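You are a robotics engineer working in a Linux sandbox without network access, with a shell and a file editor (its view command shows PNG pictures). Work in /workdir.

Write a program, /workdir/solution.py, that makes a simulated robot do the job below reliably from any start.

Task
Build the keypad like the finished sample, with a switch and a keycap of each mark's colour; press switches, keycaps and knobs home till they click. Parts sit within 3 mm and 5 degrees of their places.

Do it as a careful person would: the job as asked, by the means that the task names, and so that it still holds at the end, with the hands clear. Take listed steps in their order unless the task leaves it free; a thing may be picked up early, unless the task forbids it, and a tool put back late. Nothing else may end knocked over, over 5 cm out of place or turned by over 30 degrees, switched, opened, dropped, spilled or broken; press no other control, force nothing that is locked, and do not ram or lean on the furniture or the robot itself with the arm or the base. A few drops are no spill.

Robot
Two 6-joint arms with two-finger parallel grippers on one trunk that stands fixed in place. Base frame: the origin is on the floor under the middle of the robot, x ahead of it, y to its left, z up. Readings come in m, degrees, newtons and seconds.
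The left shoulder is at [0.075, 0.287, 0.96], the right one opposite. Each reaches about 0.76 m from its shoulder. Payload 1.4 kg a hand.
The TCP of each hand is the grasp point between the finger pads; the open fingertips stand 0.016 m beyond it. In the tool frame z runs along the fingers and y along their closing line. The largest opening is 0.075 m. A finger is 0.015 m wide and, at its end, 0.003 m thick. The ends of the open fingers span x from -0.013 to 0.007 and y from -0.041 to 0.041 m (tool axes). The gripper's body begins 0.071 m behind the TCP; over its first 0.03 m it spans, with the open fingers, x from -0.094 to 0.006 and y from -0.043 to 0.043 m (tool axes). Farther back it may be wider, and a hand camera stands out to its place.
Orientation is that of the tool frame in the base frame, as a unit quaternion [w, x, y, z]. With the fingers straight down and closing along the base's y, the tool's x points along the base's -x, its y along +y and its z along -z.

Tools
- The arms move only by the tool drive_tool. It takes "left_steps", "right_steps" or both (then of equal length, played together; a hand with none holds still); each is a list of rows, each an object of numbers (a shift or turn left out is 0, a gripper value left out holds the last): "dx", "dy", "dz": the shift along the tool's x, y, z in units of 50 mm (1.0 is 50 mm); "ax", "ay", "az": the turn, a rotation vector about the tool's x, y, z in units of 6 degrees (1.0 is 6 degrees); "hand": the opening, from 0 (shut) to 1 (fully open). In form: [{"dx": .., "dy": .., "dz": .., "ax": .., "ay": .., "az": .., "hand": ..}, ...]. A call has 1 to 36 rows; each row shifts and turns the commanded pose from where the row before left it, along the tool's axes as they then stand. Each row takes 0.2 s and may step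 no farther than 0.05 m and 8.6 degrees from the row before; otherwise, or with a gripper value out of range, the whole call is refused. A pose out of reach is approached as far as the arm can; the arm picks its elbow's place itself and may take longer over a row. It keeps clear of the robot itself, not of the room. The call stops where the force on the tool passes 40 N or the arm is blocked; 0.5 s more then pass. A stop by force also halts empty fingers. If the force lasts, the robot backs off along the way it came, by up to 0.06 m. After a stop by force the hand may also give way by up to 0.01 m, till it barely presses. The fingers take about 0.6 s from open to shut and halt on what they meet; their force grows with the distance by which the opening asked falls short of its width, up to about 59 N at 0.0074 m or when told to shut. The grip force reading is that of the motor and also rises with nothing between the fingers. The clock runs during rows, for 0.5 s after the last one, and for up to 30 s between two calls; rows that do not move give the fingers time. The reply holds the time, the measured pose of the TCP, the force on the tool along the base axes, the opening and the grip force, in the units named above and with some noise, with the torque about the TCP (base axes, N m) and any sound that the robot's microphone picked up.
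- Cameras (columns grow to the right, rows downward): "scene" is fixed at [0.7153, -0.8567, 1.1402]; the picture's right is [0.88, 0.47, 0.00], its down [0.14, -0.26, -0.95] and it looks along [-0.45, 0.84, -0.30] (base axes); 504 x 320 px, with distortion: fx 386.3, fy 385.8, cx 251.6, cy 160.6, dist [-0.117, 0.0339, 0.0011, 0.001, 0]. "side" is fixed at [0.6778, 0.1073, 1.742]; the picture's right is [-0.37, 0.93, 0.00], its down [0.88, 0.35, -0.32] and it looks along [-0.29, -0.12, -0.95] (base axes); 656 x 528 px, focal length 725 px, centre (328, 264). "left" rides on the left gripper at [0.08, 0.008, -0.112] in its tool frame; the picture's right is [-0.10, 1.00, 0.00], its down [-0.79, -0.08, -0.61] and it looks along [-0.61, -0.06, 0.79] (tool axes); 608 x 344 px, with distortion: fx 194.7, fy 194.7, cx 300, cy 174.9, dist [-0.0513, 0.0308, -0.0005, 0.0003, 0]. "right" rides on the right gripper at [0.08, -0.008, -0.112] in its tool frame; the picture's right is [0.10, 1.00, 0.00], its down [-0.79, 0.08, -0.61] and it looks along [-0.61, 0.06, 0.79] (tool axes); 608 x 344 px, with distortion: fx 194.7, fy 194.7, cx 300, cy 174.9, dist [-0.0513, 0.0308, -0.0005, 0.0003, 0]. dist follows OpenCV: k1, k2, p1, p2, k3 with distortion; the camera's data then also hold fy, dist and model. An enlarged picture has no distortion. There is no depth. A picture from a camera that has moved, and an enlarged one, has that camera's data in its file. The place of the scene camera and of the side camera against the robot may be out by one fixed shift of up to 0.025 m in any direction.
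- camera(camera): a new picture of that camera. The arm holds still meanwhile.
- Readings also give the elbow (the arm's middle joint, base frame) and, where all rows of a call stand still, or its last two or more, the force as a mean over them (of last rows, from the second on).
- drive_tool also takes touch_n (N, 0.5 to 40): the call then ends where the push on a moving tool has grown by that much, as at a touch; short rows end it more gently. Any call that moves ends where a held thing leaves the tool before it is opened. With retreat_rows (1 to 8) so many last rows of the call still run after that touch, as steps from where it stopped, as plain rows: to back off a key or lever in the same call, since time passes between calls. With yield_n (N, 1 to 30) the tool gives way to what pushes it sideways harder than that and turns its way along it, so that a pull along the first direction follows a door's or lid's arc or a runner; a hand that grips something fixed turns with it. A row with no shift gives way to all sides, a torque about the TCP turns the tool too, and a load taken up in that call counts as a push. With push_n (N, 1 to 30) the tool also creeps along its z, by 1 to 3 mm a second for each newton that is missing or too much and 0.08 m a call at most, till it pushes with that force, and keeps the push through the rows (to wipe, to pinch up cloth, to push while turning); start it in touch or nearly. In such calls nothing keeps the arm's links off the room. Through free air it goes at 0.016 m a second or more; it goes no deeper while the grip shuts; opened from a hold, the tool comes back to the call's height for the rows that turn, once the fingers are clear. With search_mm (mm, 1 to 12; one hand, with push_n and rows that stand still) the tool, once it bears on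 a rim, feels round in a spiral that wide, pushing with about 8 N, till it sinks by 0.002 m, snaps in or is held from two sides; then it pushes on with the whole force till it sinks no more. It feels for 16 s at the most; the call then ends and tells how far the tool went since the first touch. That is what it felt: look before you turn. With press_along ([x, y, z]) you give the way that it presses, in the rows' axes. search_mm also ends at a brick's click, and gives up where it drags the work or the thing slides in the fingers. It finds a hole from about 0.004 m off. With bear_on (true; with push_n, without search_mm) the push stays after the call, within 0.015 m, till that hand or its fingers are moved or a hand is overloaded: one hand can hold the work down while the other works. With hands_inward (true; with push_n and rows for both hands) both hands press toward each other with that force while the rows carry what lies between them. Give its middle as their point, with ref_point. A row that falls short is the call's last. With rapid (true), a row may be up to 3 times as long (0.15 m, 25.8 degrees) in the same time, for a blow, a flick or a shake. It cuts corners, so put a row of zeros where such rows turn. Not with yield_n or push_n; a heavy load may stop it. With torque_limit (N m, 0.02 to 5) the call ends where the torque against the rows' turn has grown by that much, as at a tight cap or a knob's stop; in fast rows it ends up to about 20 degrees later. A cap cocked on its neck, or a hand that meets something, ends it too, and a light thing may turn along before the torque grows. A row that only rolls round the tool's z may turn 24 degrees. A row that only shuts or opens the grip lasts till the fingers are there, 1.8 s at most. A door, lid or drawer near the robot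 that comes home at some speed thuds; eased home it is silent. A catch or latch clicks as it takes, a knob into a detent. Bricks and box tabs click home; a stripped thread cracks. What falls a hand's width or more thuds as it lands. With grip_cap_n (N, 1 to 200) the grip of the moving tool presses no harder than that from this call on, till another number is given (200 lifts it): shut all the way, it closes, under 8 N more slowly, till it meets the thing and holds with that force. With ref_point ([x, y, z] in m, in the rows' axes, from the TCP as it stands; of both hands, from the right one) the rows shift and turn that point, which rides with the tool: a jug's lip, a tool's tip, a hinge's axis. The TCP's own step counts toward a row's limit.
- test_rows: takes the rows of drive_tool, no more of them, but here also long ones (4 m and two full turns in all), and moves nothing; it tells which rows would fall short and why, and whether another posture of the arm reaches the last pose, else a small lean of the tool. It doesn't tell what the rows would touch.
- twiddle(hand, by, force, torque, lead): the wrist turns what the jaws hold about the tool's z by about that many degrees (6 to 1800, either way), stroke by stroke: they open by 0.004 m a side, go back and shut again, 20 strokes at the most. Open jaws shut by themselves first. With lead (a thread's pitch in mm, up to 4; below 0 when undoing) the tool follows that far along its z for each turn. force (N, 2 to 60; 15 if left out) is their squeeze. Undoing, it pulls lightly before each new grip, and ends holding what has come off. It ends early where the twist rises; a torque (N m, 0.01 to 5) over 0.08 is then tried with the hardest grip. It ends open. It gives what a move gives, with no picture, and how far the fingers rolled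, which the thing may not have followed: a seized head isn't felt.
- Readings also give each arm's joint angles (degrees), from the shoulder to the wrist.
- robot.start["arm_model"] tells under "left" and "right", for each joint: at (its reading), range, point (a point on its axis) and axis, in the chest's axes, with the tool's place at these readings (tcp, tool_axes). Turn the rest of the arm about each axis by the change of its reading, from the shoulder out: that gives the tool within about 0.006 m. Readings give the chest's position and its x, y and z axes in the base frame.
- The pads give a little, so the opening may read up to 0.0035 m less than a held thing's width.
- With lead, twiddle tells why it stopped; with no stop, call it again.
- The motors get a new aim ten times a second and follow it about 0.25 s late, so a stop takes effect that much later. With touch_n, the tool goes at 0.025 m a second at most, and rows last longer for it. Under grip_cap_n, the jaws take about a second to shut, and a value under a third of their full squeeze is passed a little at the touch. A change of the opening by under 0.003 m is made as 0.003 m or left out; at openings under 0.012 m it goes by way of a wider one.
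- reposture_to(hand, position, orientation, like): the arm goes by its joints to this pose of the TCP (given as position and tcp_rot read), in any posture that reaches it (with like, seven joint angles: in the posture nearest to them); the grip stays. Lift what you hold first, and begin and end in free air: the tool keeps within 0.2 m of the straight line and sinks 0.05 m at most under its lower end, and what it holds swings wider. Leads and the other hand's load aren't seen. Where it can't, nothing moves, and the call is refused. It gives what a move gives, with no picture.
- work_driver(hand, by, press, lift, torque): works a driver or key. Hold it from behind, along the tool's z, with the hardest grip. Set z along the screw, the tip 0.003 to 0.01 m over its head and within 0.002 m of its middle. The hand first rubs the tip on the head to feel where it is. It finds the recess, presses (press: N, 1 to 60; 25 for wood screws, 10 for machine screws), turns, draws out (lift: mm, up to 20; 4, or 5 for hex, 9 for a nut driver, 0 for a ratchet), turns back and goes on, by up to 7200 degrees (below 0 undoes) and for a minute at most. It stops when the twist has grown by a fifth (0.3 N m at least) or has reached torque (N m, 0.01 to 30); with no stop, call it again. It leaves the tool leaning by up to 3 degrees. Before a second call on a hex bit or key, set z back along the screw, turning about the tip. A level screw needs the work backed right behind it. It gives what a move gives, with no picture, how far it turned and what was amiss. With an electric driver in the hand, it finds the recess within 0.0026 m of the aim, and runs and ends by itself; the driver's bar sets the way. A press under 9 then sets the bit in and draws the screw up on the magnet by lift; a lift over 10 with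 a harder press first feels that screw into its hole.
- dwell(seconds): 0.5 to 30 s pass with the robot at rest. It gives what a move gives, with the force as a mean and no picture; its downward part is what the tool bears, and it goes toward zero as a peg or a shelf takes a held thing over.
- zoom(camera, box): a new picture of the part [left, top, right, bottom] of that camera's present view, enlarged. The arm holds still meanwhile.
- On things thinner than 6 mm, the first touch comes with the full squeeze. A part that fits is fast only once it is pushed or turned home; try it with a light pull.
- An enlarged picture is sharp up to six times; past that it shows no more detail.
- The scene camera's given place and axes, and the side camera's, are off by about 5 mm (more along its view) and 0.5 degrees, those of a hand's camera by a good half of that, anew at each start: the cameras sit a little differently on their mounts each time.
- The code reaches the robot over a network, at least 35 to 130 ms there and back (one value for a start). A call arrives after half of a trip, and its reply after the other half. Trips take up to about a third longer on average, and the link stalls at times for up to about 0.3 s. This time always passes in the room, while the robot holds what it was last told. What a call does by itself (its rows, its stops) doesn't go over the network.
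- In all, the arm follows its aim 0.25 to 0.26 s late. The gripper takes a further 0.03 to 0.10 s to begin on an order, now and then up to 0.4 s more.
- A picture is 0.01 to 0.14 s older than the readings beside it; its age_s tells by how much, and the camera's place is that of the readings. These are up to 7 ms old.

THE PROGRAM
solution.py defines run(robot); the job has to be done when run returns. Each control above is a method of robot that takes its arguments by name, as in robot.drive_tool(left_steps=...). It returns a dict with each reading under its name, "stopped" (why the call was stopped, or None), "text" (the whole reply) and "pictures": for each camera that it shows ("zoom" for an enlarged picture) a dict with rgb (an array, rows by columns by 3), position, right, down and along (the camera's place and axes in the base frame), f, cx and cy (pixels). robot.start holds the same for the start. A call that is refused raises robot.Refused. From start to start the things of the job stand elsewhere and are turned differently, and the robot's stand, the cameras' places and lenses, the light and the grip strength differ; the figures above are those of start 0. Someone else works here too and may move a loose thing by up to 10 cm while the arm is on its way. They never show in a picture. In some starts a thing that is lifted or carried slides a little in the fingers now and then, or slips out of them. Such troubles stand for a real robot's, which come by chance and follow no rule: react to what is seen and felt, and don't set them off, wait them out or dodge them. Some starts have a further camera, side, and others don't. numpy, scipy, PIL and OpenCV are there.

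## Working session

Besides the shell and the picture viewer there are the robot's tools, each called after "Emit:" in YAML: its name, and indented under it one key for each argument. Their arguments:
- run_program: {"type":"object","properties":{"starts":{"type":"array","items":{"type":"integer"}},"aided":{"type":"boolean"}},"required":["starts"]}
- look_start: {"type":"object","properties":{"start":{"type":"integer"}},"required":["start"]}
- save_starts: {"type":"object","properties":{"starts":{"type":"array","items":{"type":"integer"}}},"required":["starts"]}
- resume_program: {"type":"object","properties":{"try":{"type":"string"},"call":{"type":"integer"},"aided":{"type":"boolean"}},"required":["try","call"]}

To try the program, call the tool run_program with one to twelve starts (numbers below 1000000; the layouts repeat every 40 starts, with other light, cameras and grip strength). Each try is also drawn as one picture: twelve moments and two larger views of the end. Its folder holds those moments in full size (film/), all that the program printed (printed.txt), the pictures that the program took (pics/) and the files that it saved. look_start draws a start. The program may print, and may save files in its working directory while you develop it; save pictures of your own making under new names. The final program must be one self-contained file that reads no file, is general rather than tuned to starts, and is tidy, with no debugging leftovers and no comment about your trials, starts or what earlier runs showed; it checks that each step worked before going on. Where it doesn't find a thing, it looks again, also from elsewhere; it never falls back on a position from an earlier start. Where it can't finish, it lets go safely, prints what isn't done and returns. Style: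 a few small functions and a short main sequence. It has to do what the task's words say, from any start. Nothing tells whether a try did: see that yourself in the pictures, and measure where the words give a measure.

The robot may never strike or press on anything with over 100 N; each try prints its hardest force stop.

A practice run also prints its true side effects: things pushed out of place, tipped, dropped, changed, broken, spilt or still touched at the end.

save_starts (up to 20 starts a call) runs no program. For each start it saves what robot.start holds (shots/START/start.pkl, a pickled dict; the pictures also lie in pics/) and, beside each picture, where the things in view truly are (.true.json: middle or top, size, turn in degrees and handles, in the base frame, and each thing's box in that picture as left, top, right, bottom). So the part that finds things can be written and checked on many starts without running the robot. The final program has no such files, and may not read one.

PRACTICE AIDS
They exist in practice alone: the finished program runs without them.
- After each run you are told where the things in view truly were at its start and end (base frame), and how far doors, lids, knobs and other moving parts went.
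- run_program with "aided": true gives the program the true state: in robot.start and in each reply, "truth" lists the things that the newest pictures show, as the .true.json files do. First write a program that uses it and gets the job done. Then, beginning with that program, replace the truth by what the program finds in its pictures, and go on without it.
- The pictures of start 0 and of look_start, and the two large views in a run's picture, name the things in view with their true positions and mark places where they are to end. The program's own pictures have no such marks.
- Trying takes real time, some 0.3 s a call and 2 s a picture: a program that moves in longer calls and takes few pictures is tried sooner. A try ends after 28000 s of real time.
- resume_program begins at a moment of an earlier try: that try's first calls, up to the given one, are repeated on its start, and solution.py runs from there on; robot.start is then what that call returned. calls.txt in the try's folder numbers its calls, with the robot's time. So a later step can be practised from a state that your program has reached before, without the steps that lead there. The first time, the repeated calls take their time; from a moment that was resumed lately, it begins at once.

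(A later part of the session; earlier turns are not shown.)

```bash
cd /workdir; ls; ls dev dev/src; wc -l dev/src/*.py dev/prog.py; cat solution.py; ls runs | tail -20
```

```text
dev
pics
runs
shots
solution.py
start0
view
dev:
__pycache__
an1.py
an2.py
an3.py
arm.py
dbg.py
dim2.py
dim3.py
dim4.py
dims.py
e1.py
e10.py
e11.py
e12.py
e13.py
e14.py
e15.py
e16.py
e17.py
e18.py
e19.py
e2.py
e3.py
e4.py
e5.py
e6.py
e7.py
e8.py
e9.py
ed.py
fing.py
fing2.py
fit0.py
grid.py
k1.py
k2.py
kin.py
lay.py
lib0.py
lib1.py
maps.py
mk.sh
prog.py
prog_026.py
prog_029.py
prog_033.py
reach.py
reach2.py
replay.py
samples.pkl
samples2.pkl
sheet.py
sheet2.py
show.py
slabs.pkl
spot1.py
src
src_023
src_029
src_030
src_033
src_036
sv.py
sv2.py
t1.py
t10.py
t11.py
t12.py
t13.py
t14.py
t15.py
t16.py
t17.py
t2.py
t3.py
t4.py
t5.py
t6.py
t7.py
t8.py
t9.py
trk.py
vis0.py
wrap.py

dev/src:
a_head.py
b_view.py
c_find.py
d_arm.py
e_bench.py
f_plan.py
g_job.py
   221 dev/src/a_head.py
   166 dev/src/b_view.py
   145 dev/src/c_find.py
   226 dev/src/d_arm.py
   259 dev/src/e_bench.py
   225 dev/src/f_plan.py
   375 dev/src/g_job.py
  1617 dev/prog.py
  3234 total
import sys; sys.path.insert(0,'/workdir/dev')
import wrap
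run=wrap.run
032_start2039
033_start3009
033_start3015
033_start3016
033_start3018
034_start3009
034_start3016
035_start3009
035_start3016
036_start2020
036_start3015
036_start3018
037_start3018
037_start4021
037_start4023
037_start4024
037_start4025
037_start4026
037_start4027
037_start4028
```

```bash
cd /workdir; cat dev/src/a_head.py dev/src/b_view.py
```

```text
"""Builds the keypad with two arms, guided by the cameras on their wrists.

Things are found by fitting the edges of their shapes to the pictures. The hand, the part in it and
the seat are measured in one and the same picture, so the errors of the arm's readings drop out.
"""
import copy
from contextlib import contextmanager, suppress
from dataclasses import dataclass, replace
from functools import cached_property
from itertools import product

import cv2
import numpy as np
from scipy.optimize import linear_sum_assignment
from scipy.spatial import ConvexHull
from scipy.spatial.transform import Rotation

MM = 0.001
DEG = np.pi / 180
UP = np.array([0.0, 0.0, 1.0])
TABLE = 0.75
HUES = {"red": 4, "orange": 27, "yellow": 48, "green": 130, "blue": 216, "purple": 268}
BRASS = 38.5


class Setback(Exception):
    """A step did not work out, and the part has to be begun anew."""


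# ---------------------------------------------------------------- poses and shapes

def rot(vector):
    return cv2.Rodrigues(np.array(vector, float))[0]


def rotvec(R):
    return Rotation.from_matrix(R).as_rotvec()


def norm(vector):
    return np.linalg.norm(vector, axis=-1)


class Pose:
    def __init__(self, p=(0, 0, 0), R=np.eye(3)):
        self.p, self.R = np.array(p, float), np.array(R, float)

    def __matmul__(self, other):
        if isinstance(other, Pose):
            return Pose(self @ other.p, self.R @ other.R)
        return np.asarray(other) @ self.R.T + self.p

    @property
    def inv(self):
        return Pose(-self.R.T @ self.p, self.R.T)

    @property
    def yaw(self):
        return np.arctan2(self.R[1, 0], self.R[0, 0])

    @property
    def lean(self):
        return np.arccos(min(1.0, self.R[2, 2]))

    def moved(self, shift):
        return Pose(self.p + shift, self.R)

    def raised(self, height):
        return self.moved(height * UP)

    def turned(self, yaw):
        return Pose(self.p, self.R @ rot(yaw * UP))


def flat(x, y, z, yaw=0.0):
    return Pose((x, y, z), rot(yaw * UP))


def apart(a, b):
    return norm((a.p - b.p)[:2])


def turn_between(a, b):
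    return norm(rotvec(a.R @ b.R.T))


def glide(start, end, pace, turn):
    """Poses that lead from one pose to another, in steps of at most so many metres and radians."""
    step = start.inv @ end
    n = int(max(norm(step.p) / pace, norm(rotvec(step.R)) / turn)) + 1
    return [start @ Pose(step.p * k, rot(rotvec(step.R) * k)) for k in np.arange(1, n + 1) / n]


def ring(hx, hy, z, r=0.0, x=0.0, y=0.0):
    """Corners of a level rectangle with half sides hx and hy, rounded by r."""
    arc = np.linspace(0, np.pi / 2, 7 if r else 1)
    return [(x + a * (hx - r + r * np.cos(t)), y + b * (hy - r + r * np.sin(t)), z)
            for a, b, t in product((-1, 1), (-1, 1), arc)]


class Solid:
    """The convex hull of points given in millimetres. A shape is a list of solids."""

    def __init__(self, *rings, crease=25):
        self.points = np.unique(np.vstack(rings).round(4), axis=0) * MM
        hull = ConvexHull(self.points)
        face, corner = np.nonzero(hull.neighbors > np.arange(len(hull.neighbors))[:, None])
        sides = hull.equations[np.c_[face, hull.neighbors[face, corner]]]
        ends = self.points[hull.simplices[face[:, None], (corner[:, None] + [1, 2]) % 3]]
        bend = np.arccos(np.clip((sides[:, 0, :3] * sides[:, 1, :3]).sum(1), -1, 1)) / DEG
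        self.sides, self.ends, self.sharp = sides[bend > 0.01], ends[bend > 0.01], bend[bend > 0.01] > crease
        self.planes = np.unique(hull.equations.round(7), axis=0)

    def at(self, pose):
        solid, back = copy.copy(self), np.vstack([np.c_[pose.inv.R, pose.inv.p], [0, 0, 0, 1]])
        solid.points, solid.ends = pose @ self.points, pose @ self.ends
        solid.sides, solid.planes = self.sides @ back, self.planes @ back
        return solid

    def edges(self, eye):
        facing = (self.sides @ np.r_[eye, 1] > 0).sum(1)
        return self.ends[(facing == 1) | (facing == 2) & self.sharp]

    def hides(self, eye, points, grow):
        slope = (points - eye) @ self.planes[:, :3].T + 1e-12
        cut = (grow - self.planes @ np.r_[eye, 1]) / slope
        return np.where(slope < 0, cut, 0).max(1) < np.where(slope > 0, cut, 1).min(1).clip(None, 1)

    def clearance(self, points):
        return (points @ self.planes[:, :3].T + self.planes[:, 3]).max(-1)


def placed(shape, pose):
    return [solid.at(pose) for solid in shape]


def prism(hx, hy, z0, z1, r=0.0, x=0.0, y=0.0):
    return Solid(ring(hx, hy, z0, r, x, y), ring(hx, hy, z1, r, x, y))


def patch(hx, hy, z, r=0.0, x=0.0, y=0.0):
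    return Solid(ring(hx, hy, z - 0.02, r, x, y), ring(hx, hy, z, r, x, y), crease=180)


def fingers(opening):
    corners = [(7, 0, 15.3), (7, 2.8, 15.3), (-5, 0, 15.3), (-5, 2.8, 15.3), (6.3, 1.4, 16), (6.3, 2.1, 16),
               (-4.3, 1.4, 16), (-4.3, 2.1, 16), (7, 0, -6), (7, 6.5, -6), (-27.5, 0, -6), (-27.5, 6.5, -6)]
    return [Solid([(x, side * (y + opening / MM / 2), z) for x, y, z in corners], crease=180) for side in (-1, 1)]


PITCH = 19.05
SOCKETS = (np.arange(6) - 2.5) * PITCH
POSTS = (-76.0, 76.0)
CASE_FOOT = TABLE + 2 * MM
MARKS = [patch(7.04, 4.55, 14, x=x, y=-16.48) for x in SOCKETS]
CASE = ([prism(93.05, 24.05, 0, 14, 4.2)] + MARKS + [patch(7.17, 7.17, 14, x=x) for x in SOCKETS]
        + [Solid(ring(7.05, 0.01, 3.86, x=x, y=-24.05), ring(7.05, 0.01, 10.06, x=x, y=-24.05), crease=180)
           for x in SOCKETS]
        + [Solid(ring(3, 3, 14, 3, x), ring(3, 3, 32.3, 3, x), ring(1.9, 1.9, 33.4, 1.9, x)) for x in POSTS])


@dataclass(eq=False)
class Kind:
    """A sort of part. Lengths are in metres, heights are counted from the part's foot."""
    name: str
    shape: list
    turns: int      # in how many ways round it fits
    width: float    # between the fingers
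    height: float
    grip: float     # height of the fingertips on it
    home: float = 0.0    # height of its foot in the case, once it is home
    rim: float = 0.0     # how far above home it comes to rest if it misses its seat
    plunge: float = 0.0  # how far it may be lowered beyond that without being pressed
    clicks: bool = True
    hollow: bool = False  # whether the last solid of its shape is a hollow by which it can be told
    case: Pose = None    # for the case taken by a post: the case's own frame
    toppled: bool = False

    @cached_property
    def points(self):
        return np.vstack([solid.points for solid in self.shape])

    @property
    def face(self):
        """The height of the face that shows its colour from above."""
        return 0.0112 if self.name == "switch" else self.height

    @property
    def large(self):
        return self.name in ("bezel", "case")


def toppled(kind, lean, *hollow):
    """A sort of part as it lies when turned about its y axis by so many degrees, with a hollow in its foot."""
    shape = placed(kind.shape + list(hollow), Pose(R=rot([0, lean * DEG, 0])))
    low, high = np.percentile(np.vstack([solid.points for solid in shape]), [0, 100], axis=0)
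    shape = placed(shape, Pose([-(low[0] + high[0]) / 2, 0, -low[2]]))
    return replace(kind, shape=shape, turns=kind.turns if lean == 180 else 1, height=high[2] - low[2], grip=0.0035,
                   hollow=True, toppled=True)


SWITCH = Kind("switch", [prism(6.92, 6.92, 0.55, 5),
                         Solid(ring(7.8, 7.8, 5), ring(7.8, 7.8, 7), ring(6.62, 6.62, 11.2), crease=10),
                         prism(2.05, 0.68, 11.2, 15.05), prism(0.68, 2.05, 11.2, 15.05), patch(3.6, 3.6, 11.22)],
              4, 0.0156, 0.015, 0.0048, 0.0094, 0.0050, 0.006, hollow=True)
KEYCAP = Kind("keycap", [Solid(ring(9, 9, 0, 1.3), ring(8.72, 8.72, 4.2, 1.5), ring(7.22, 7.22, 9.5, 1.7), crease=40)],
              4, 0.018, 0.0095, 0.0028, 0.0204, 0.0042, 0.006)
BEZEL = Kind("bezel", [prism(93, 24, 0, 8, 4.2), patch(58.4, 10.33, 8, 1.5)] + [patch(3.4, 3.4, 8, 3.4, x) for x in POSTS],
             2, 0.048, 0.008, 0.0025, 0.014, 0.0194, 0.010, clicks=False)
KNOB = Kind("knob", [Solid(ring(9.98, 9.98, 0.49, 9.98), ring(9.98, 9.98, 15.18, 9.98), ring(9.42, 9.42, 16.11, 9.42),
                           crease=50)],
            24, 0.020, 0.016, 0.0055, 0.022, 0.0114, 0.009)
TOPPLED = ([toppled(SWITCH, lean) for lean in (78, 92, 106, 145)]
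           + [toppled(KEYCAP, lean, patch(2.3, 2.3, -0.02)) for lean in (102, 180)]
           + [toppled(KNOB, lean, patch(3.1, 3.1, 0.47, 3.1)) for lean in (90, 180)])
SEATS = [(kind, flat(x * MM, 0, kind.home))
         for kind, places in ((SWITCH, SOCKETS), (KEYCAP, SOCKETS), (BEZEL, [0]), (KNOB, POSTS)) for x in places]
FRAME = ([prism(93, 6.83, 0, 8, y=y) for y in (-17.17, 17.17)] + [prism(17.3, 24, 0, 8, x=x) for x in (-75.7, 75.7)])
SAMPLE = CASE + [solid for kind, seat in SEATS if kind is not SWITCH for solid in placed(kind.shape, seat)]


# ---------------------------------------------------------------- pictures

def grain(image, blur):
    """The direction of the edge at each pixel, as a vector of the doubled angle."""
    gx, gy = (cv2.Sobel(image, -1, i, 1 - i) / 8 for i in (1, 0))
    xx, xy, yy = ((a * b).sum(2) for a, b in ((gx, gx), (gx, gy), (gy, gy)))
    return cv2.GaussianBlur(np.dstack([xx - yy, 2 * xy]) / (xx + yy + 4.0 ** 2)[..., None], (0, 0), blur)


def stencil(pixels, normals):
    """What grain() gives for an outline, and the pixel of its upper left corner."""
    pixels = pixels.round().astype(int)
    corner = pixels.min(0)
    image = np.zeros((*(pixels.max(0) - corner + 1)[::-1], 2), np.float32)
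    nx, ny = normals.T
    np.add.at(image, tuple((pixels - corner).T[::-1]), np.c_[nx * nx - ny * ny, 2 * nx * ny] / len(pixels))
    return image, corner


def best_slide(scores):
    """Which of several maps of scores has the highest one, and how far from the map's middle (0 if none fits)."""
    k, row, column = np.unravel_index(np.argmax(scores), np.shape(scores))
    return k, (np.array([column, row]) - len(scores[k]) // 2) * (scores[k][row, column] > -1)


def hue_gap(a, b):
    return np.abs((a - b + 180) % 360 - 180)


class View:
    """A picture without distortion. Its screens are solids known to stand in the line of sight."""

    def __init__(self, picture, pose, screens=()):
        self.rgb, self.pose, self.screens = picture["rgb"], pose, list(screens)
        self.f, self.centre = picture["f"], np.array([picture["cx"], picture["cy"]]) - 0.5
        self.size = np.array(self.rgb.shape[1::-1])

    @cached_property
    def smooth(self):
        return cv2.GaussianBlur(self.rgb.astype(np.float32), (0, 0), 0.8)

    @cached_property
    def grain(self):
        return grain(self.smooth, 1.5)

    @cached_property
    def hues(self):
        """The hue of each pixel under white light; NaN where it has hardly any colour."""
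        pixels = self.smooth[::4, ::4].reshape(-1, 3) + 4
        cast = np.median(pixels / pixels.mean(1, keepdims=True), axis=0).astype(np.float32)
        hue, saturation, value = cv2.split(cv2.cvtColor(self.smooth / cast.clip(0.85, 1.15), cv2.COLOR_RGB2HSV))
        return np.where((saturation > 0.33) & (saturation * value > 20), hue, np.nan)

    def pixel(self, points):
        v = self.pose.inv @ points
        return v[..., :2] / np.maximum(v[..., 2:], MM) * self.f + self.centre

    def ground(self, pixel, height):
        ray = self.pose.R @ np.r_[pixel - self.centre, self.f]
        return self.pose.p + ray * (height - self.pose.p[2]) / min(ray[2], -1.0)

    def scale(self, point):
        return self.f / max((self.pose.inv @ point)[2], 0.07)

    def shows(self, points, border=3):
        pixels = self.pixel(points)
        seen = np.all((pixels > border) & (pixels < self.size - 1 - border), axis=1)
        for solid in self.screens:
            seen[seen] = ~solid.hides(self.pose.p, points[seen], 0.5 * MM)
        return seen

    def outline(self, shape, pose, step=4.0):
        """Points on the visible edges of a shape, in its own frame, with their normals in the picture."""
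        eye = pose.inv @ self.pose.p
        ends = np.vstack([solid.edges(eye) for solid in shape] + [np.zeros((1, 2, 3))])
        span = np.diff(self.pixel(pose @ ends), axis=1)[:, 0]
        length = np.minimum(norm(span), 2000) + 1e-9
        total = np.r_[0, np.cumsum(length)]
        at = np.arange(step / 2, total[-1], step)
        k = np.searchsorted(total, at) - 1
        points = ends[k, 0] + (ends[k, 1] - ends[k, 0]) * ((at - total[k]) / length[k])[:, None]
        seen = self.shows(pose @ points)
        for solid in shape:
            seen[seen] = ~solid.hides(eye, points[seen], -0.04 * MM)
        return points[seen], (span[k, ::-1] * [1, -1] / norm(span[k])[:, None])[seen]

    def match(self, shape, pose, reach):
        """How well a shape's outline suits the picture when slid by up to so many pixels, and the outline's middle."""
        points, normals = self.outline(shape, pose)
        if len(points) < 12:
            return np.full((2 * reach + 1, 2 * reach + 1), -1.0), self.centre
        pixels, field = self.pixel(pose @ points), cv2.copyMakeBorder(self.grain, *[reach] * 4, cv2.BORDER_CONSTANT)
        image, (x, y) = stencil(pixels, normals)
        window = field[y:y + image.shape[0] + 2 * reach, x:x + image.shape[1] + 2 * reach]
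        return cv2.matchTemplate(window, image, cv2.TM_CCORR), pixels.mean(0)

    def align(self, shape, poses, reach):
        """Of the poses, each slid by up to so many pixels, the one whose outline suits the picture best."""
        scores, middles = zip(*(self.match(shape, pose, reach) for pose in poses))
        k, slide = best_slide(scores)
        a, b = (np.r_[middles[k] - self.centre + shift, self.f] for shift in (0, slide))
        return self.pose @ Pose(R=rot(np.cross(a / norm(a), b / norm(b)))) @ self.pose.inv @ poses[k]

    def nearest_edges(self, pixels, normals, reach):
        """How far along each normal the next edge lies, and how clear it is (0 to 1)."""
        steps = np.arange(-reach - 2, reach + 3)
        across, along = pixels[:, None] + steps[:, None] * normals[:, None], normals[:, None, ::-1] * [1, -1]
        profile = sum(cv2.remap(self.smooth, (across + k * along).astype(np.float32), None, cv2.INTER_LINEAR,
                                borderMode=cv2.BORDER_REPLICATE) for k in (-2, 0, 2)) / 3
        slope = norm(profile[:, 2:] - profile[:, :-2])
        before, peak, after = slope[:, :-2], slope[:, 1:-1], slope[:, 2:]
        clear = peak ** 2 / (peak ** 2 + 10 ** 2) * ((peak >= before) & (peak > after))
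        pick = np.arange(len(pixels)), np.argmax(clear * peak ** 0.3 * np.exp(-(steps[2:-2] / reach) ** 2), axis=1)
        fine = 0.5 * (before - after)[pick] / np.minimum((before + after - 2 * peak)[pick], -1e-6)
        return steps[2:-2][pick[1]] + fine.clip(-1, 1), clear[pick]

    def refine(self, shape, prior, shift, turn, reaches=(8, 6, 4, 3, 2)):
        """Draws a shape onto the edges in the picture, allowing for about that much shift and turn.

        Returns the pose and the share of the outline that lies on an edge.
        """
        pose, stiffness = prior, np.diag(np.r_[shift * np.ones(3), turn * np.ones(3)] ** -2)
        for reach in reaches:
            points, normals = self.outline(shape, pose)
            if len(points) < 12:
                return prior, 0.0
            pixels = self.pixel(pose @ points)
            offset, clear = self.nearest_edges(pixels, normals, reach)
            edges = pixels + offset[:, None] * normals
            for _ in range(3):
                local, drift = self.pose.inv @ pose, prior.inv @ pose
                v = local @ points
                miss = ((edges - self.pixel(pose @ points)) * normals).sum(1)
                pull = np.c_[normals, -(normals * v[:, :2]).sum(1) / v[:, 2]] * (self.f / v[:, 2:]) @ local.R
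                J = np.c_[pull, np.cross(points, pull)]
                weighted = J.T * (clear / (1 + (5 * miss / reach) ** 2) / 0.8 ** 2)
                step = np.linalg.solve(weighted @ J + stiffness,
                                       weighted @ miss - stiffness @ np.r_[drift.p, rotvec(drift.R)])
                pose = pose @ Pose(step[:3], rot(step[3:]))
        return pose, float(np.mean(clear * (np.abs(miss) < 1)))

    def backing(self, shape, pose):
        """The share of the outline of a shape's last solid that lies on an edge; NaN if that is hidden."""
        points, normals = self.outline(shape, pose, 1.5)
        own = shape[-1].clearance(points) < 1e-6
        if own.sum() < 8:
            return np.nan
        offset, clear = self.nearest_edges(self.pixel(pose @ points[own]), normals[own], 2)
        return float(np.mean(clear * (np.abs(offset) < 1.2)))

    def mask(self, shape, pose):
        image = np.zeros(self.rgb.shape[:2], np.uint8)
        for solid in shape:
            corners = self.pixel(pose @ solid.points).clip(-5000, 5000).round().astype(np.int32)
            cv2.fillConvexPoly(image, cv2.convexHull(corners), 1)
        return image > 0

    def hue(self, shape, pose, share=0.25):
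        """The prevailing hue within a shape's outline, glare left out; NaN if too small a share has one."""
        inside = self.mask(shape, pose)
        coloured = inside & np.isfinite(self.hues)
        if coloured.sum() < max(4, share * inside.sum()):
            return np.nan
        hues, light = self.hues[coloured], self.smooth[coloured].max(1)
        return float(np.median((hues[light <= max(240, np.percentile(light, 15))] + 40) % 360) - 40)
```

```bash
cd /workdir; cat dev/src/c_find.py
```

```text
# ---------------------------------------------------------------- finding things

@dataclass(eq=False)
class Part:
    kind: Kind
    colour: str
    pose: Pose
    quality: float

    @property
    def label(self):
        return self.kind.name, self.colour


AREA = np.array([[0.18, -0.48], [0.74, 0.62]])


def slab_outlines(view, cell=2.5 * MM):
    """Places on the table, as (x, y, yaw), where the picture hints at the outline of a keypad."""
    xs, ys = np.meshgrid(np.arange(*AREA[:, 0], cell), np.arange(*AREA[:, 1], cell))
    points = np.dstack([xs, ys, np.full_like(xs, TABLE + 0.014)])
    seen = view.shows(points.reshape(-1, 3), 6).reshape(xs.shape)
    x, y, w, h = cv2.boundingRect(seen.astype(np.uint8))
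    xs, ys, points, seen = (a[y:y + max(h, 1), x:x + max(w, 1)] for a in (xs, ys, points, seen))
    top = cv2.remap(view.smooth, view.pixel(points).astype(np.float32), None, cv2.INTER_LINEAR)
    field = cv2.copyMakeBorder(grain(top, 1.2) * seen[..., None], *[50] * 4, cv2.BORDER_CONSTANT)
    rim = np.array([(x, 24 * s, 0, 1) for x in range(-90, 91, 3) for s in (-1, 1)]
                   + [(93 * s, y, 1, 0) for y in np.arange(-21, 22, 1.5) for s in (-1, 1)])
    best, yaws = np.zeros(xs.shape), np.zeros(xs.shape)
    for yaw, scale in product(np.arange(0, 180, 5) * DEG, (0.92, 1.0, 1.08)):
        R = rot(yaw * UP)[:2, :2]
        image, (x, y) = stencil(rim[:, :2] @ R.T * scale * MM / cell, rim[:, 2:] @ R.T)
        score = cv2.matchTemplate(field, image, cv2.TM_CCORR)[50 + y:, 50 + x:][:xs.shape[0], :xs.shape[1]]
        yaws[score > best], best = yaw, np.maximum(best, score)
    for _ in range(8):
        at = np.unravel_index(best.argmax(), best.shape)
        if best[at] < 0.2:
            break
        yield xs[at], ys[at], yaws[at]
        best[np.hypot(xs - xs[at], ys - ys[at]) < 0.02] = 0


def coloured(view, pose):
    """Whether several colours show within the outline of a keypad."""
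    hues = view.hues[view.mask([prism(58, 24, 0, 20)], pose)]
    shown = [np.sum(hue_gap(hues, hue) < 12) > 12 * (view.scale(pose.p) * MM) ** 2 for hue in HUES.values()]
    return sum(shown) >= 4


def find_slabs(view, shapes):
    """The best fit in a picture, as (pose, quality), of each of the named shapes that it shows."""
    fits = []
    for (x, y, yaw), (name, shape) in product(slab_outlines(view), shapes.items()):
        for half_turn in (0,) if name == "bezel" else (0, np.pi):
            guess = flat(x, y, CASE_FOOT, yaw + half_turn)
            pose = view.align(shape, [guess.turned(k * DEG) for k in (-3, 0, 3)], 14)
            pose, quality = view.refine(shape, pose, 0.015, 3 * DEG, (10, 8, 6, 4, 3, 2))
            if abs(pose.p[2] - TABLE) < 0.04 and pose.lean < 9 * DEG and (name == "bezel") != coloured(view, pose):
                fits.append((quality * view.shows(pose @ shape[0].points + 0.015 * UP).mean() ** 0.3, name, pose))
    found = {}
    for quality, name, pose in sorted(fits, key=lambda fit: -fit[0]):
        if quality > 0.5 and name not in found and all(apart(pose, other) > 0.045 for other, _ in found.values()):
            found[name] = pose, quality
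    return found


def colour_spots(view, covered):
    """Places on the table where the picture shows a patch of colour of about a part's size."""
    hues = np.where(covered, np.nan, view.hues)
    spots = []
    for hue, spread in ((0, 14), (42, 28), (134, 45), (218, 25), (268, 25)):
        mask = cv2.morphologyEx((hue_gap(hues, hue) <= spread).astype(np.uint8), cv2.MORPH_CLOSE, np.ones((3, 3)))
        _, _, stats, middles = cv2.connectedComponentsWithStats(mask)
        for (_, _, w, h, area), middle in zip(stats[1:], middles[1:]):
            spot = view.ground(middle, TABLE + 0.007)
            scale = view.scale(spot) * MM
            inside = np.all((spot[:2] > AREA[0]) & (spot[:2] < AREA[1]))
            if inside and area > max(20, 35 * scale ** 2) and max(w, h) < 70 * scale:
                spots.append(spot)
    return spots


def doubt(kind):
    """How far a part at rest may be turned from where it is expected, about its three axes."""
    return np.array([1.2, 4 if kind.toppled else 1.2, 0.01 if kind.turns > 4 else 4]) * DEG


def fit_part(view, kind, spot, quarter=0):
    """A part of a given sort, turned within one quarter of the circle, fitted to a spot of colour; or None."""
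    yaws = [0] if kind.turns > 4 else range(90 * quarter, 90 * quarter + 90, 9)
    reach = int(9 * MM * view.scale(spot)) + 2
    pose = view.align(kind.shape, [flat(*spot[:2], TABLE, yaw * DEG) for yaw in yaws], reach)
    pose, quality = view.refine(kind.shape, pose, 0.01, doubt(kind), (6, 4, 3, 2) if reach > 20 else (4, 3, 2))
    hue, brass = view.hue(kind.shape, pose, 0.12 if kind.toppled else 0.25), kind.name == "knob"
    if quality < 0.4 or np.isnan(hue) or brass and hue_gap(hue, BRASS) > 7.5:
        return None
    if kind.hollow and kind.turns > 1 and not view.backing(kind.shape, pose) > 0.55:
        return None
    return Part(kind, "brass" if brass else min(HUES, key=lambda name: hue_gap(HUES[name], hue)), pose, quality)


def merit(view, part, stain):
    """How well a part explains a patch of colour: by its edges, by the pixels that it covers and by its hollow."""
    shape, pose = part.kind.shape, part.pose
    painted = view.mask(shape, pose)
    if part.kind.name == "switch":
        base, body = (norm(pose @ solid.points.mean(0) - view.pose.p) for solid in shape[:2])
        painted = view.mask(shape[1:], pose) & ~(view.mask(shape[:1], pose) & (base < body))
    hollow = np.nan_to_num(view.backing(shape, pose) - 0.35) if part.kind.hollow else 0.0
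    return part.quality + np.sum(painted & stain) / np.sum(painted | stain) + 0.4 * hollow


def identify(view, spot, upset):
    """The part at a spot of colour, if any. Those that are upset, given by name and colour, may lie any way up."""
    part = fit_part(view, SWITCH, spot) or surest(fit_part(view, kind, spot) for kind in (KEYCAP, KNOB))
    hue = view.hue([prism(6, 6, -3, 3)], Pose(spot), 0.1)
    names = {name for name, colour in upset if hue_gap(hue, HUES.get(colour, BRASS)) < 15}
    if names:
        stain = (hue_gap(view.hues, hue) < 18) & view.mask([prism(14, 14, -7, 14, 14)], Pose(spot))
        parts = [part] + [fit_part(view, kind, spot, quarter) for kind in TOPPLED if kind.name in names
                          for quarter in range(4 if kind.turns == 1 else 1)]
        part = max(filter(None, parts), key=lambda part: merit(view, part, stain), default=None)
    return part and replace(part, quality=part.quality * min(1.0, view.scale(spot) / 2500) ** 0.5)


def surest(parts):
    return max(filter(None, parts), key=lambda part: part.quality, default=None)


def find_parts(view, covered, upset):
    """The small parts in a picture. Upset ones may touch others, so the colour that is left over is tried again."""
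    parts = []
    for _ in range(2 if upset else 1):
        found = filter(None, (identify(view, spot, upset) for spot in colour_spots(view, covered)))
        for part in sorted(found, key=lambda part: -part.quality):
            if all(apart(part.pose, other.pose) > 0.014 for other in parts):
                parts.append(part)
                covered = covered | widened(view.mask(part.kind.shape, part.pose))
    return parts


def widened(mask):
    return cv2.dilate(mask.astype(np.uint8), np.ones((3, 3))) > 0
```

```bash
cd /workdir; cat dev/src/d_arm.py dev/src/e_bench.py
```

```text
# ---------------------------------------------------------------- the arms

BASES = {"left": np.array([0.06, 0.3, 0.96]), "right": np.array([0.06, -0.3, 0.96])}
STIFFNESS = np.array([80, 80, 80, 10, 10, 10.0])
TIP = np.array([6.3, 0, 15.7]) * MM
FULL_OPENING = 0.075
USUAL_LAG = np.array([0, 0, -3 * MM, 0, 0, 0])
LAG_RANGE = np.r_[[8 * MM] * 3, [5 * DEG] * 3]
CLEAR = TABLE + 0.065


def tool(heading, tilt):
    """The hand's axes with the fingers down, then swung by tilt towards the heading."""
    return rot(heading * UP) @ rot([0, -tilt, 0]) @ np.diag([-1.0, 1, -1])


def wrist_for(side, pose):
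    """The wrist's place from the shoulder, and the angle by which the arm is swung to the left."""
    wrist = pose @ [-0.044, 0, -0.1662] - BASES[side]
    return wrist, np.arctan2(wrist[1], wrist[0])


def joints_for(side, pose):
    wrist, swing = wrist_for(side, pose)
    R = rot(-swing * UP) @ pose.R
    yaw, pitch = np.arcsin(np.clip(R[1, 2], -1, 1)), np.arctan2(-R[2, 2], R[0, 2])
    across = (rot([0, pitch, 0]) @ rot(yaw * UP)).T @ R[:, 1]
    out, up = np.hypot(*wrist[:2]) - 0.02 - 0.074 * np.cos(pitch), wrist[2] + 0.074 * np.sin(pitch)
    upper, fore, span = 0.264, np.hypot(0.245, 0.06), np.hypot(out, up)
    shoulder = np.pi / 2 - np.arctan2(up, out) - corner_angle(upper, span, fore)
    elbow = np.pi - corner_angle(upper, fore, span) + np.arctan2(0.06, 0.245)
    roll = np.arctan2(across[2], across[1])
    return np.array([swing, shoulder, elbow, pitch - shoulder - elbow + np.pi / 2, yaw, roll])


def corner_angle(a, b, opposite):
    return np.arccos(np.clip((a * a + b * b - opposite * opposite) / (2 * a * b), -1, 1))


def pose_for(side, q):
    pose = Pose(BASES[side])
    for turn, link in (([0, 0, q[0]], [0.02, 0, 0]), ([0, q[1], 0], [0, 0, 0.264]),
                       ([0, q[2] - np.pi / 2, 0], [0.245, 0, 0.06]), ([0, q[3], 0], [0.074, 0, 0]),
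                       ([0, 0, q[4]], [0, 0, 0]), ([q[5], 0, 0], [0.1662, 0, -0.044])):
        pose = pose @ Pose(R=rot(turn)) @ Pose(link)
    return pose @ Pose(R=rot([0, np.pi / 2, 0]))


class Arm:
    """One arm. aim is the commanded pose, tcp the one that is read, hand the best guess at the true one."""

    def __init__(self, robot, side):
        self.robot, self.side = robot, side
        self.skew, self.skews = np.zeros(3), []
        self.lag, self.shortfalls, self.balked = USUAL_LAG, 0, []
        self.holding, self.held, self.clicks, self.parked = None, None, 0, False
        self.read(robot.start)
        self.aim = self.tcp
        self.lens = picture = robot.start["pictures"][side]
        axes = Rotation.from_matrix(np.array([picture["right"], picture["down"], picture["along"]]).T)
        self.mount = self.tcp.inv @ Pose(picture["position"], axes.as_matrix())

    def read(self, reply):
        w, x, y, z = reply[self.side + "_tcp_rot"]
        self.tcp = Pose(reply[self.side + "_position"], Rotation.from_quat([x, y, z, w]).as_matrix())
        self.opening, self.joints = reply[self.side + "_width"], list(reply[self.side + "_joint angles"])
        heard = str(reply.get("heard"))
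        self.clicks += heard.count("snap") + heard.count("click") - heard.count("pop")

    def swing(self, pose):
        return rot(wrist_for(self.side, pose)[1] * UP)

    def hand_at(self, tcp):
        """The hand's true pose for one that is read. The joints' errors tilt it by a skew that swings with the arm."""
        return Pose(tcp.p, rot(self.swing(tcp) @ self.skew) @ tcp.R)

    def tcp_for(self, hand):
        return Pose(hand.p, rot(self.swing(hand) @ -self.skew) @ hand.R)

    @property
    def hand(self):
        return self.hand_at(self.tcp)

    def send(self, rows):
        reply = self.robot.drive_tool(**{self.side + "_steps": rows})
        self.read(reply)
        self.parked = False
        self.shortfalls += "out of reach" in reply["text"]
        if reply["stopped"]:
            self.aim = self.tcp
        return not reply["stopped"]

    def drive(self, path, rest=1, opening=None):
        """Leads the aim through the poses. False if the arm was stopped on the way."""
        rows = []
        for pose in path:
            for goal in glide(self.aim, pose, 0.045, 0.14):
                row, self.aim = self.aim.inv @ goal, goal
                values = np.r_[row.p / 0.05, rotvec(row.R) / (6 * DEG)].tolist()
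                rows.append(dict(zip(("dx", "dy", "dz", "ax", "ay", "az"), values)))
        rows += [{"dx": 0.0} for _ in range(rest)]
        if opening is not None:
            rows[0]["hand"] = min(1.0, opening / FULL_OPENING)
        finished = all(self.send(rows[k:k + 36]) for k in range(0, len(rows), 36))
        if self.holding and self.opening < 0.4 * self.holding.kind.width:
            self.holding = None
            raise Setback("it slipped out of the fingers")
        return finished

    def grip(self, opening):
        self.send([{"hand": min(1.0, opening / FULL_OPENING)}])

    def lift(self, height, pace=0.012):
        return self.drive(glide(self.aim, self.aim.raised(height), pace, 1))

    def settle(self):
        """Goes down in short steps until the hand no longer follows."""
        for _ in range(5):
            height = self.tcp.p[2]
            if not self.lift(-0.007) or height - self.tcp.p[2] < 0.003:
                return

    def bottom(self, tcp):
        """The height of the lowest point of the fingers and of what they hold."""
        points = np.vstack([TIP, self.held @ self.holding.kind.points]) if self.holding else TIP[None]
        return (self.hand_at(tcp) @ points)[:, 2].min()

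    def rise(self, level=CLEAR):
        if self.bottom(self.tcp) < level - 0.008:
            self.lift(level + 4 * MM - self.bottom(self.aim))

    def travel(self, hand, opening=None):
        """Rises clear of the things on the table, then swings the joints to a pose in free air."""
        goal = self.tcp_for(hand)
        for _ in range(4):
            self.rise(min(CLEAR, self.bottom(goal)) if apart(goal, self.tcp) < 0.03 else CLEAR)
            start, end = joints_for(self.side, self.aim), joints_for(self.side, goal)
            n = int(max(np.abs(end - start).max() / 0.09, norm(goal.p - self.aim.p) / 0.03)) + 1
            floors = np.linspace(self.bottom(self.aim), self.bottom(goal), n + 1)[1:]
            path = [pose_for(self.side, q) for q in np.linspace(start, end, n + 1)[1:]]
            path = [pose.raised(max(0, z - self.bottom(pose))) for pose, z in zip(path, floors)]
            if self.drive(path, 2, opening) and self.on_aim():
                return
        self.balked.append(hand)
        raise Setback("the arm does not get there")

    def on_aim(self):
        """Whether the hand is where it was sent. If not, the aim is set anew to where it is."""
        if not self.shortfalls and norm(self.aim.p - self.tcp.p) < 0.02 and turn_between(self.aim, self.tcp) < 7 * DEG:
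            return True
        self.aim, self.lag, self.shortfalls = self.tcp, USUAL_LAG, 0
        x, y, z, w = Rotation.from_matrix(self.tcp.R).as_quat().tolist()
        with suppress(self.robot.Refused):
            self.read(self.robot.reposture_to(hand=self.side, position=self.tcp.p.tolist(), orientation=[w, x, y, z],
                                              like=self.joints))
        return False

    def approach(self, hand):
        """Comes down on a pose, always by the same loop, so that the joints lag by the same amount."""
        goal = self.tcp_for(hand)
        end = Pose(goal.p + self.lag[:3], rot(self.lag[3:]) @ goal.R)
        sideways = self.swing(end)[:, 1]
        loop = ((10, 26), (10, 26), (4, 25), (0, 22), (0, 17), (0, 12), (0, 8), (0, 4), (0, 0))
        out = [self.aim.raised(h) for h in (0.012, 0.024)] if self.aim.p[2] < end.p[2] + 0.02 else []
        self.drive(out + [end.moved((side * sideways + up * UP) * MM) for side, up in loop])
        if self.shortfalls > 1:
            raise Setback("it is out of reach this way")

    def learn(self, gain, touching=False):
        """Takes note of how far the last approach ended from its aim."""
        lag = np.r_[self.aim.p - self.tcp.p, rotvec(self.aim.R @ self.tcp.R.T)]
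        lag = self.lag + gain * (lag - self.lag) * ([1, 1, 0, 0, 0, 0] if touching else 1)
        self.lag = np.clip(lag, USUAL_LAG - LAG_RANGE, USUAL_LAG + LAG_RANGE)

    def yielding(self, force):
        """How far the joints give when the fingertips bear on something with a force."""
        q = joints_for(self.side, self.tcp)
        here = pose_for(self.side, q) @ TIP
        return np.array([(pose_for(self.side, q + d) @ TIP - here) @ force / 1e-6 for d in np.eye(6) * 1e-6]) / STIFFNESS

    def press(self, newtons, rub=0.0):
        """Presses straight down on what the hand touches, circling by rub, and lets off again."""
        start, q, give = self.aim, joints_for(self.side, self.aim), self.yielding(-newtons * UP)
        give *= min(1.0, 0.14 / norm(pose_for(self.side, q + give).p - self.tcp.p))
        ramp = [pose_for(self.side, q + give * k) for k in (0.15, 0.3, 0.45, 0.6, 0.75, 0.9, 1)]
        circle = [ramp[-1].moved(rot(k * UP)[:, 0] * rub) for k in range(13 if rub else 2)]
        if not self.drive(ramp + circle + ramp[::-2] + [start], rest=0):
            self.aim = self.tcp

    def look(self, point, zoom):
        camera = self.hand @ self.mount
        whole = View(self.lens, camera)
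        half = whole.size / zoom / 2
        middle = np.clip(whole.pixel(point), half, whole.size - half)
        reply = self.robot.zoom(camera=self.side, box=np.r_[middle - half, middle + half].tolist())
        if self.side + "_position" in reply:
            self.read(reply)
        return View(reply["pictures"]["zoom"], self.hand @ self.mount, placed(fingers(self.opening), self.hand))

    def level(self, pose):
        """Learns the skew from a thing that lies level and is seen at a pose. Returns how that moves what was seen."""
        before, skew = self.hand, self.skew + np.cross(pose.R[:, 2], UP) @ self.swing(self.tcp)
        if norm(skew) < 10 * DEG:
            self.skews.append(skew)
            self.skew = np.median(self.skews[-5:], axis=0)
        return self.hand @ before.inv

    def picture_fingers(self):
        """Pictures of the fingers at three openings, each with their shape, in the hand's frame."""
        shots = []
        for opening in (0.05, 0.035, 0.02):
            self.grip(opening)
            view = self.look(self.hand @ [0, 0, 0.008], 6)
            view.pose, view.screens = self.mount, []
            shots.append((view, fingers(self.opening)))
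        return shots

    def place_camera(self, shots):
        """Corrects the camera's place on the hand by where it sees the fingers."""
        guesses = [Pose(self.mount.p * k) for k in np.linspace(-0.08, 0.08, 33)]
        k, slide = best_slide([sum(view.match(shape, guess, 60)[0] for view, shape in shots) for guess in guesses])
        guess = guesses[k].moved(self.mount.R[:, :2] @ slide / shots[0][0].scale(guesses[k].p))
        offsets = [view.refine(shape, guess, MM, 0.05 * DEG, (3, 2))[0].p for view, shape in shots]
        self.mount = self.mount.moved(-np.median(offsets, axis=0))


# ---------------------------------------------------------------- what is where

STATIONS = [("left", 0.45, 0.11), ("left", 0.48, 0.36), ("left", 0.30, 0.36), ("left", 0.30, 0.10),
            ("right", 0.46, -0.16), ("right", 0.30, -0.17),
            ("right", 0.38, -0.03), ("right", 0.48, -0.04), ("right", 0.52, -0.29), ("right", 0.38, -0.31),
            ("left", 0.38, 0.02), ("left", 0.38, 0.24), ("left", 0.52, 0.21), ("left", 0.39, 0.48)]
FIRST_ROUND = 6
SURE = 0.45
FOOTPRINT = np.array([(x, y, 0) for x in np.linspace(-93, 93, 7) for y in (-24, 24)]) * MM


def track(view, shape, pose, reach, turn=0, sway=3 * DEG):
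    """Finds a thing again that is expected within some metres and degrees of a pose."""
    guesses = [pose.turned(k * DEG) for k in range(-turn, turn + 1, 2)]
    guess = view.align(shape, guesses, int(reach * view.scale(pose.p)) + 4)
    if not turn:
        guess = Pose(guess.p, pose.R)
    return view.refine(shape, guess, 0.01, np.array([sway, sway, 3 * DEG]))


def borne_out(view, pose, quality):
    """Whether a fit of a long thing is good, and enough of it is in view to trust that."""
    return quality > 0.58 and view.shows(pose @ FOOTPRINT + 0.008 * UP).mean() > 0.3


def distance(points, side):
    return norm((points - BASES[side])[..., :2])


def nearest_side(point):
    return min(BASES, key=lambda side: distance(point, side))


def box(kind):
    return prism(93 if kind is BEZEL else kind.width / MM / 2, kind.width / MM / 2, -20, kind.height / MM)


class Bench:
    """The arms, and what is known about the things on the table."""

    def __init__(self, robot):
        self.robot, self.arms = robot, {side: Arm(robot, side) for side in BASES}
        self.loose, self.fitted = [], []
        self.case = self.sample = self.site = self.berth = None
        self.sureness = {"case": 0.0, "sample": 0.0}
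        self.mark_hues = [[] for _ in MARKS]
        self.colours = self.extent = None
        self.lost_at, self.vain_searches = np.array([0.45, 0.0]), 0
        self.handled, self.upset = None, set()

    @property
    def keypad(self):
        return CASE + [solid for kind, pose in self.fitted for solid in placed(kind.shape, pose)]

    @property
    def clicks(self):
        return sum(arm.clicks for arm in self.arms.values())

    def missing(self):
        """Sort, seat and colour of each part that is not yet fitted."""
        return [(*entry, colour) for entry, colour in zip(SEATS, self.colours) if entry not in self.fitted]

    def has(self, kind):
        return any(other is kind for other, _ in self.fitted)

    def begin_step(self):
        self.vain_searches = 0
        for arm in self.arms.values():
            arm.balked = []

    def use(self, side):
        for arm in self.arms.values():
            if arm.side != side:
                self.park(arm)
        return self.arms[side]

    def park(self, arm):
        if not arm.parked:
            arm.travel(Pose((0.27, 1.55 * BASES[arm.side][1], 0.95), tool(0, 0)))
            arm.parked = True

    def slabs(self):
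        return [(name, shape, pose) for name, shape, pose in
                (("case", self.keypad, self.case), ("sample", SAMPLE, self.sample)) if pose]

    def obstacles(self, but=None, case=True):
        solids = [box(part.kind).at(part.pose) for part in self.loose if part is not but]
        solids += [prism(96, 27, -20, 42).at(self.sample)] if self.sample else []
        solids += [prism(3, 3, 0, 33.4, x=x).at(self.case) for x in POSTS]
        if case:
            solids += placed([prism(93, 24, -20, 14)] + [box(kind).at(pose) for kind, pose in self.fitted], self.case)
        return solids

    def tall_things(self):
        solids = [solid for kind, pose in self.fitted if kind in (KEYCAP, KNOB) for solid in placed(kind.shape, pose)]
        return placed(solids, self.case)

    def agreement(self, view, case):
        """How many of the keys' places show their own colour with the case at a pose, less those that show another."""
        tops = list(MARKS)
        for kind, pose in self.fitted:
            if kind in (SWITCH, KEYCAP):
                tops[np.abs(SOCKETS * MM - pose.p[0]).argmin()] = patch(6.5, 6.5, kind.face / MM).at(pose)
        gaps = hue_gap(patch_hues(view, case, tops), [HUES[colour] for colour in self.colours[:len(tops)]])
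        return np.sum(gaps < 15) - np.sum(gaps > 25)

    def track_case(self, view, reach, turn):
        """Finds the case again in a picture. As its keys are all alike in shape, their colours have a say."""
        pose, _ = track(view, self.keypad, self.case, reach, turn)
        guesses = [pose @ Pose((k * PITCH * MM, 0, 0)) for k in (0, -1, 1, -2, 2)]
        fits = [view.refine(self.keypad, guess, 0.01, 3 * DEG) for guess in guesses]
        return max(fits, key=lambda fit: fit[1] + 0.05 * self.agreement(view, fit[0]))

    def outside(self, points):
        """How far points lie beyond the part of the table on which things were seen."""
        return np.maximum(self.extent[0] - points[..., :2], points[..., :2] - self.extent[1]).max(-1)

    def known(self, kind, colour):
        return [part for part in self.loose if part.label == (kind.name, colour)]

    def best(self, kind, colour):
        return max(self.known(kind, colour), key=lambda part: part.quality, default=None)

    def note(self, part):
        """Enters a sighting, unless a better one of the same part is there."""
        vague = part.kind.toppled and part.quality < SURE
        twins = [other for other in self.loose if other.kind.large == part.kind.large
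                 and apart(other.pose, part.pose) < (0.03 if vague or other.label == part.label else 0.012)]
        if all(other.quality < part.quality for other in twins):
            self.loose = [other for other in self.loose if other not in twins] + [part]

    def scan_slabs(self, arm, view):
        shapes = {"case": self.keypad, "sample": SAMPLE, "bezel": BEZEL.shape}
        found = find_slabs(view, shapes)
        if not found:
            return
        pose, quality = max(found.values(), key=lambda fit: fit[1])
        fix = arm.level(pose) if quality > 0.65 else Pose()
        view.pose, view.screens = fix @ view.pose, placed(view.screens, fix)
        for name, (pose, quality) in found.items():
            pose = fix @ pose
            if any(other != name and apart(pose, at) < 0.045 and self.sureness[other] > quality
                   for other, _, at in self.slabs()):
                continue
            if name == "bezel":
                self.note(Part(BEZEL, "white", pose, 0.7 * quality))
            elif quality > self.sureness[name]:
                self.sureness[name] = quality
                setattr(self, name, pose)
            if name == "case" and quality > 0.6:
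                for hues, hue in zip(self.mark_hues, patch_hues(view, pose, MARKS)):
                    hues += [hue] if np.isfinite(hue) else []

    def scan_slabs_again(self, view):
        """Renews the poses of the long things that a picture shows well."""
        for name, shape, pose in self.slabs():
            fit, quality = self.track_case(view, 0.03, 4) if name == "case" else track(view, shape, pose, 0.03, 4)
            if borne_out(view, fit, quality):
                setattr(self, name, fit)
        for bezel in self.known(BEZEL, "white"):
            fit, quality = track(view, BEZEL.shape, bezel.pose, 0.03, 4)
            if borne_out(view, fit, quality):
                bezel.pose = fit

    def covered(self, view):
        """The pixels in which no loose part is looked for. An upset part may lie on the case."""
        covered = np.zeros(view.rgb.shape[:2], bool)
        for name, shape, pose in self.slabs():
            fit, quality = track(view, shape, pose, 0.03, 4)
            details = [solid for solid in shape if np.ptp(solid.points[:, 0]) < 0.03]
            only_details = name == "case" and self.upset and quality > 0.5
            covered |= view.mask(details if only_details else shape, fit if quality > 0.5 else pose)
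        return widened(covered)

    def belongs(self, part):
        """Whether a sighting is likely to be a bit of the sample or of the keypad rather than a loose part."""
        for name, _, pose in self.slabs():
            at = pose.inv @ part.pose
            if np.all(np.abs(at.p[:2]) < (0.098, 0.030)):
                fitted = any(kind.name == part.kind.name and apart(seat, at) < 0.012 for kind, seat in self.fitted)
                return fitted and name == "case" or part.quality < (0.3 if name == "case" and part.label in self.upset else 0.6)
        return False

    def scan_parts(self, view, afresh=False):
        """Enters the small parts in a picture; afresh, it first forgets those that it should show."""
        if afresh:
            self.scan_slabs_again(view)
            self.loose = [part for part in self.loose if part.kind.large
                          or not view.shows(part.pose.p[None], 0.015 * view.scale(part.pose.p))[0]]
        for part in find_parts(view, self.covered(view), self.upset):
            self.note(part)
        self.loose = [part for part in self.loose if not self.belongs(part)]

    def visit(self, station, height=0.92):
        side, x, y = station
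        arm, tilt = self.use(side), np.clip((distance(np.array([x, y, 0]), side) - 0.34) * 3.0, 0, 0.75)
        arm.travel(Pose((x, y, height), tool(0, tilt)), None if arm.holding else 0.05)
        view = arm.look(arm.hand @ [0.08, 0, 0.2], 1.7)
        self.scan_slabs(arm, view)
        self.scan_parts(view)
        return arm

    def search(self, found, near):
        """Looks from station after station, the nearest first, until something is found."""
        for station in sorted(STATIONS, key=lambda station: norm(station[1:] - near[:2] - [0.03, 0])):
            if found():
                break
            self.visit(station)
        return found()

    def lose_case(self):
        self.lost_at, self.case, self.sureness["case"] = self.case.p, None, 0.0

    def find_case(self):
        if not self.search(lambda: self.case, self.lost_at):
            self.vain_searches += 1
            raise Setback("the case is not to be seen")

    def locate(self, kind, colour):
        """The best sighting of a part. One that is missing is first looked for from close by where it was."""
        self.find_case()
        self.handled = kind.name, colour
        if not self.known(kind, colour) and self.handled in self.upset:
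            with suppress(Setback):
                self.visit((nearest_side(self.lost_at), min(self.lost_at[0] + 0.02, 0.55), self.lost_at[1]), 0.84)
            self.search(lambda: any(part.quality > SURE for part in self.known(kind, colour)), self.lost_at)
        elif not self.known(kind, colour):
            self.search(lambda: self.known(kind, colour), self.lost_at)
        if not self.known(kind, colour):
            self.vain_searches += 1
            raise Setback("it is not to be seen")
        return self.best(kind, colour)


def patch_hues(view, case, patches):
    seen = view.shows(case @ [solid.points.mean(0) for solid in patches], 8)
    return np.array([view.hue([solid], case) if shown else np.nan for solid, shown in zip(patches, seen)])


def survey(bench):
    """Maps the table, finds each camera's place on its hand and reads the colours of the marks."""
    shots = {side: [] for side in BASES}
    for k, station in enumerate(STATIONS):
        if k >= FIRST_ROUND and bench.case and bench.sample and all(bench.mark_hues):
            break
        arm = bench.visit(station)
        if len(shots[arm.side]) < 6:
            shots[arm.side] += arm.picture_fingers()
    for side, arm in bench.arms.items():
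        arm.place_camera(shots[side])
    if not bench.case or sum(not hues for hues in bench.mark_hues) > 1:
        raise Setback("the case and its marks are not to be seen")
    gaps = [[np.sum(hue_gap(np.array(hues), hue)) for hue in HUES.values()] for hues in bench.mark_hues]
    bench.colours = [list(HUES)[k] for k in linear_sum_assignment(gaps)[1]] * 2 + ["white", "brass", "brass"]
    points = [pose @ corner for _, _, pose in bench.slabs() for corner in FOOTPRINT]
    points += [part.pose.p for part in bench.loose if part.quality > SURE]
    bench.extent = np.min(points, axis=0)[:2], np.max(points, axis=0)[:2]
```

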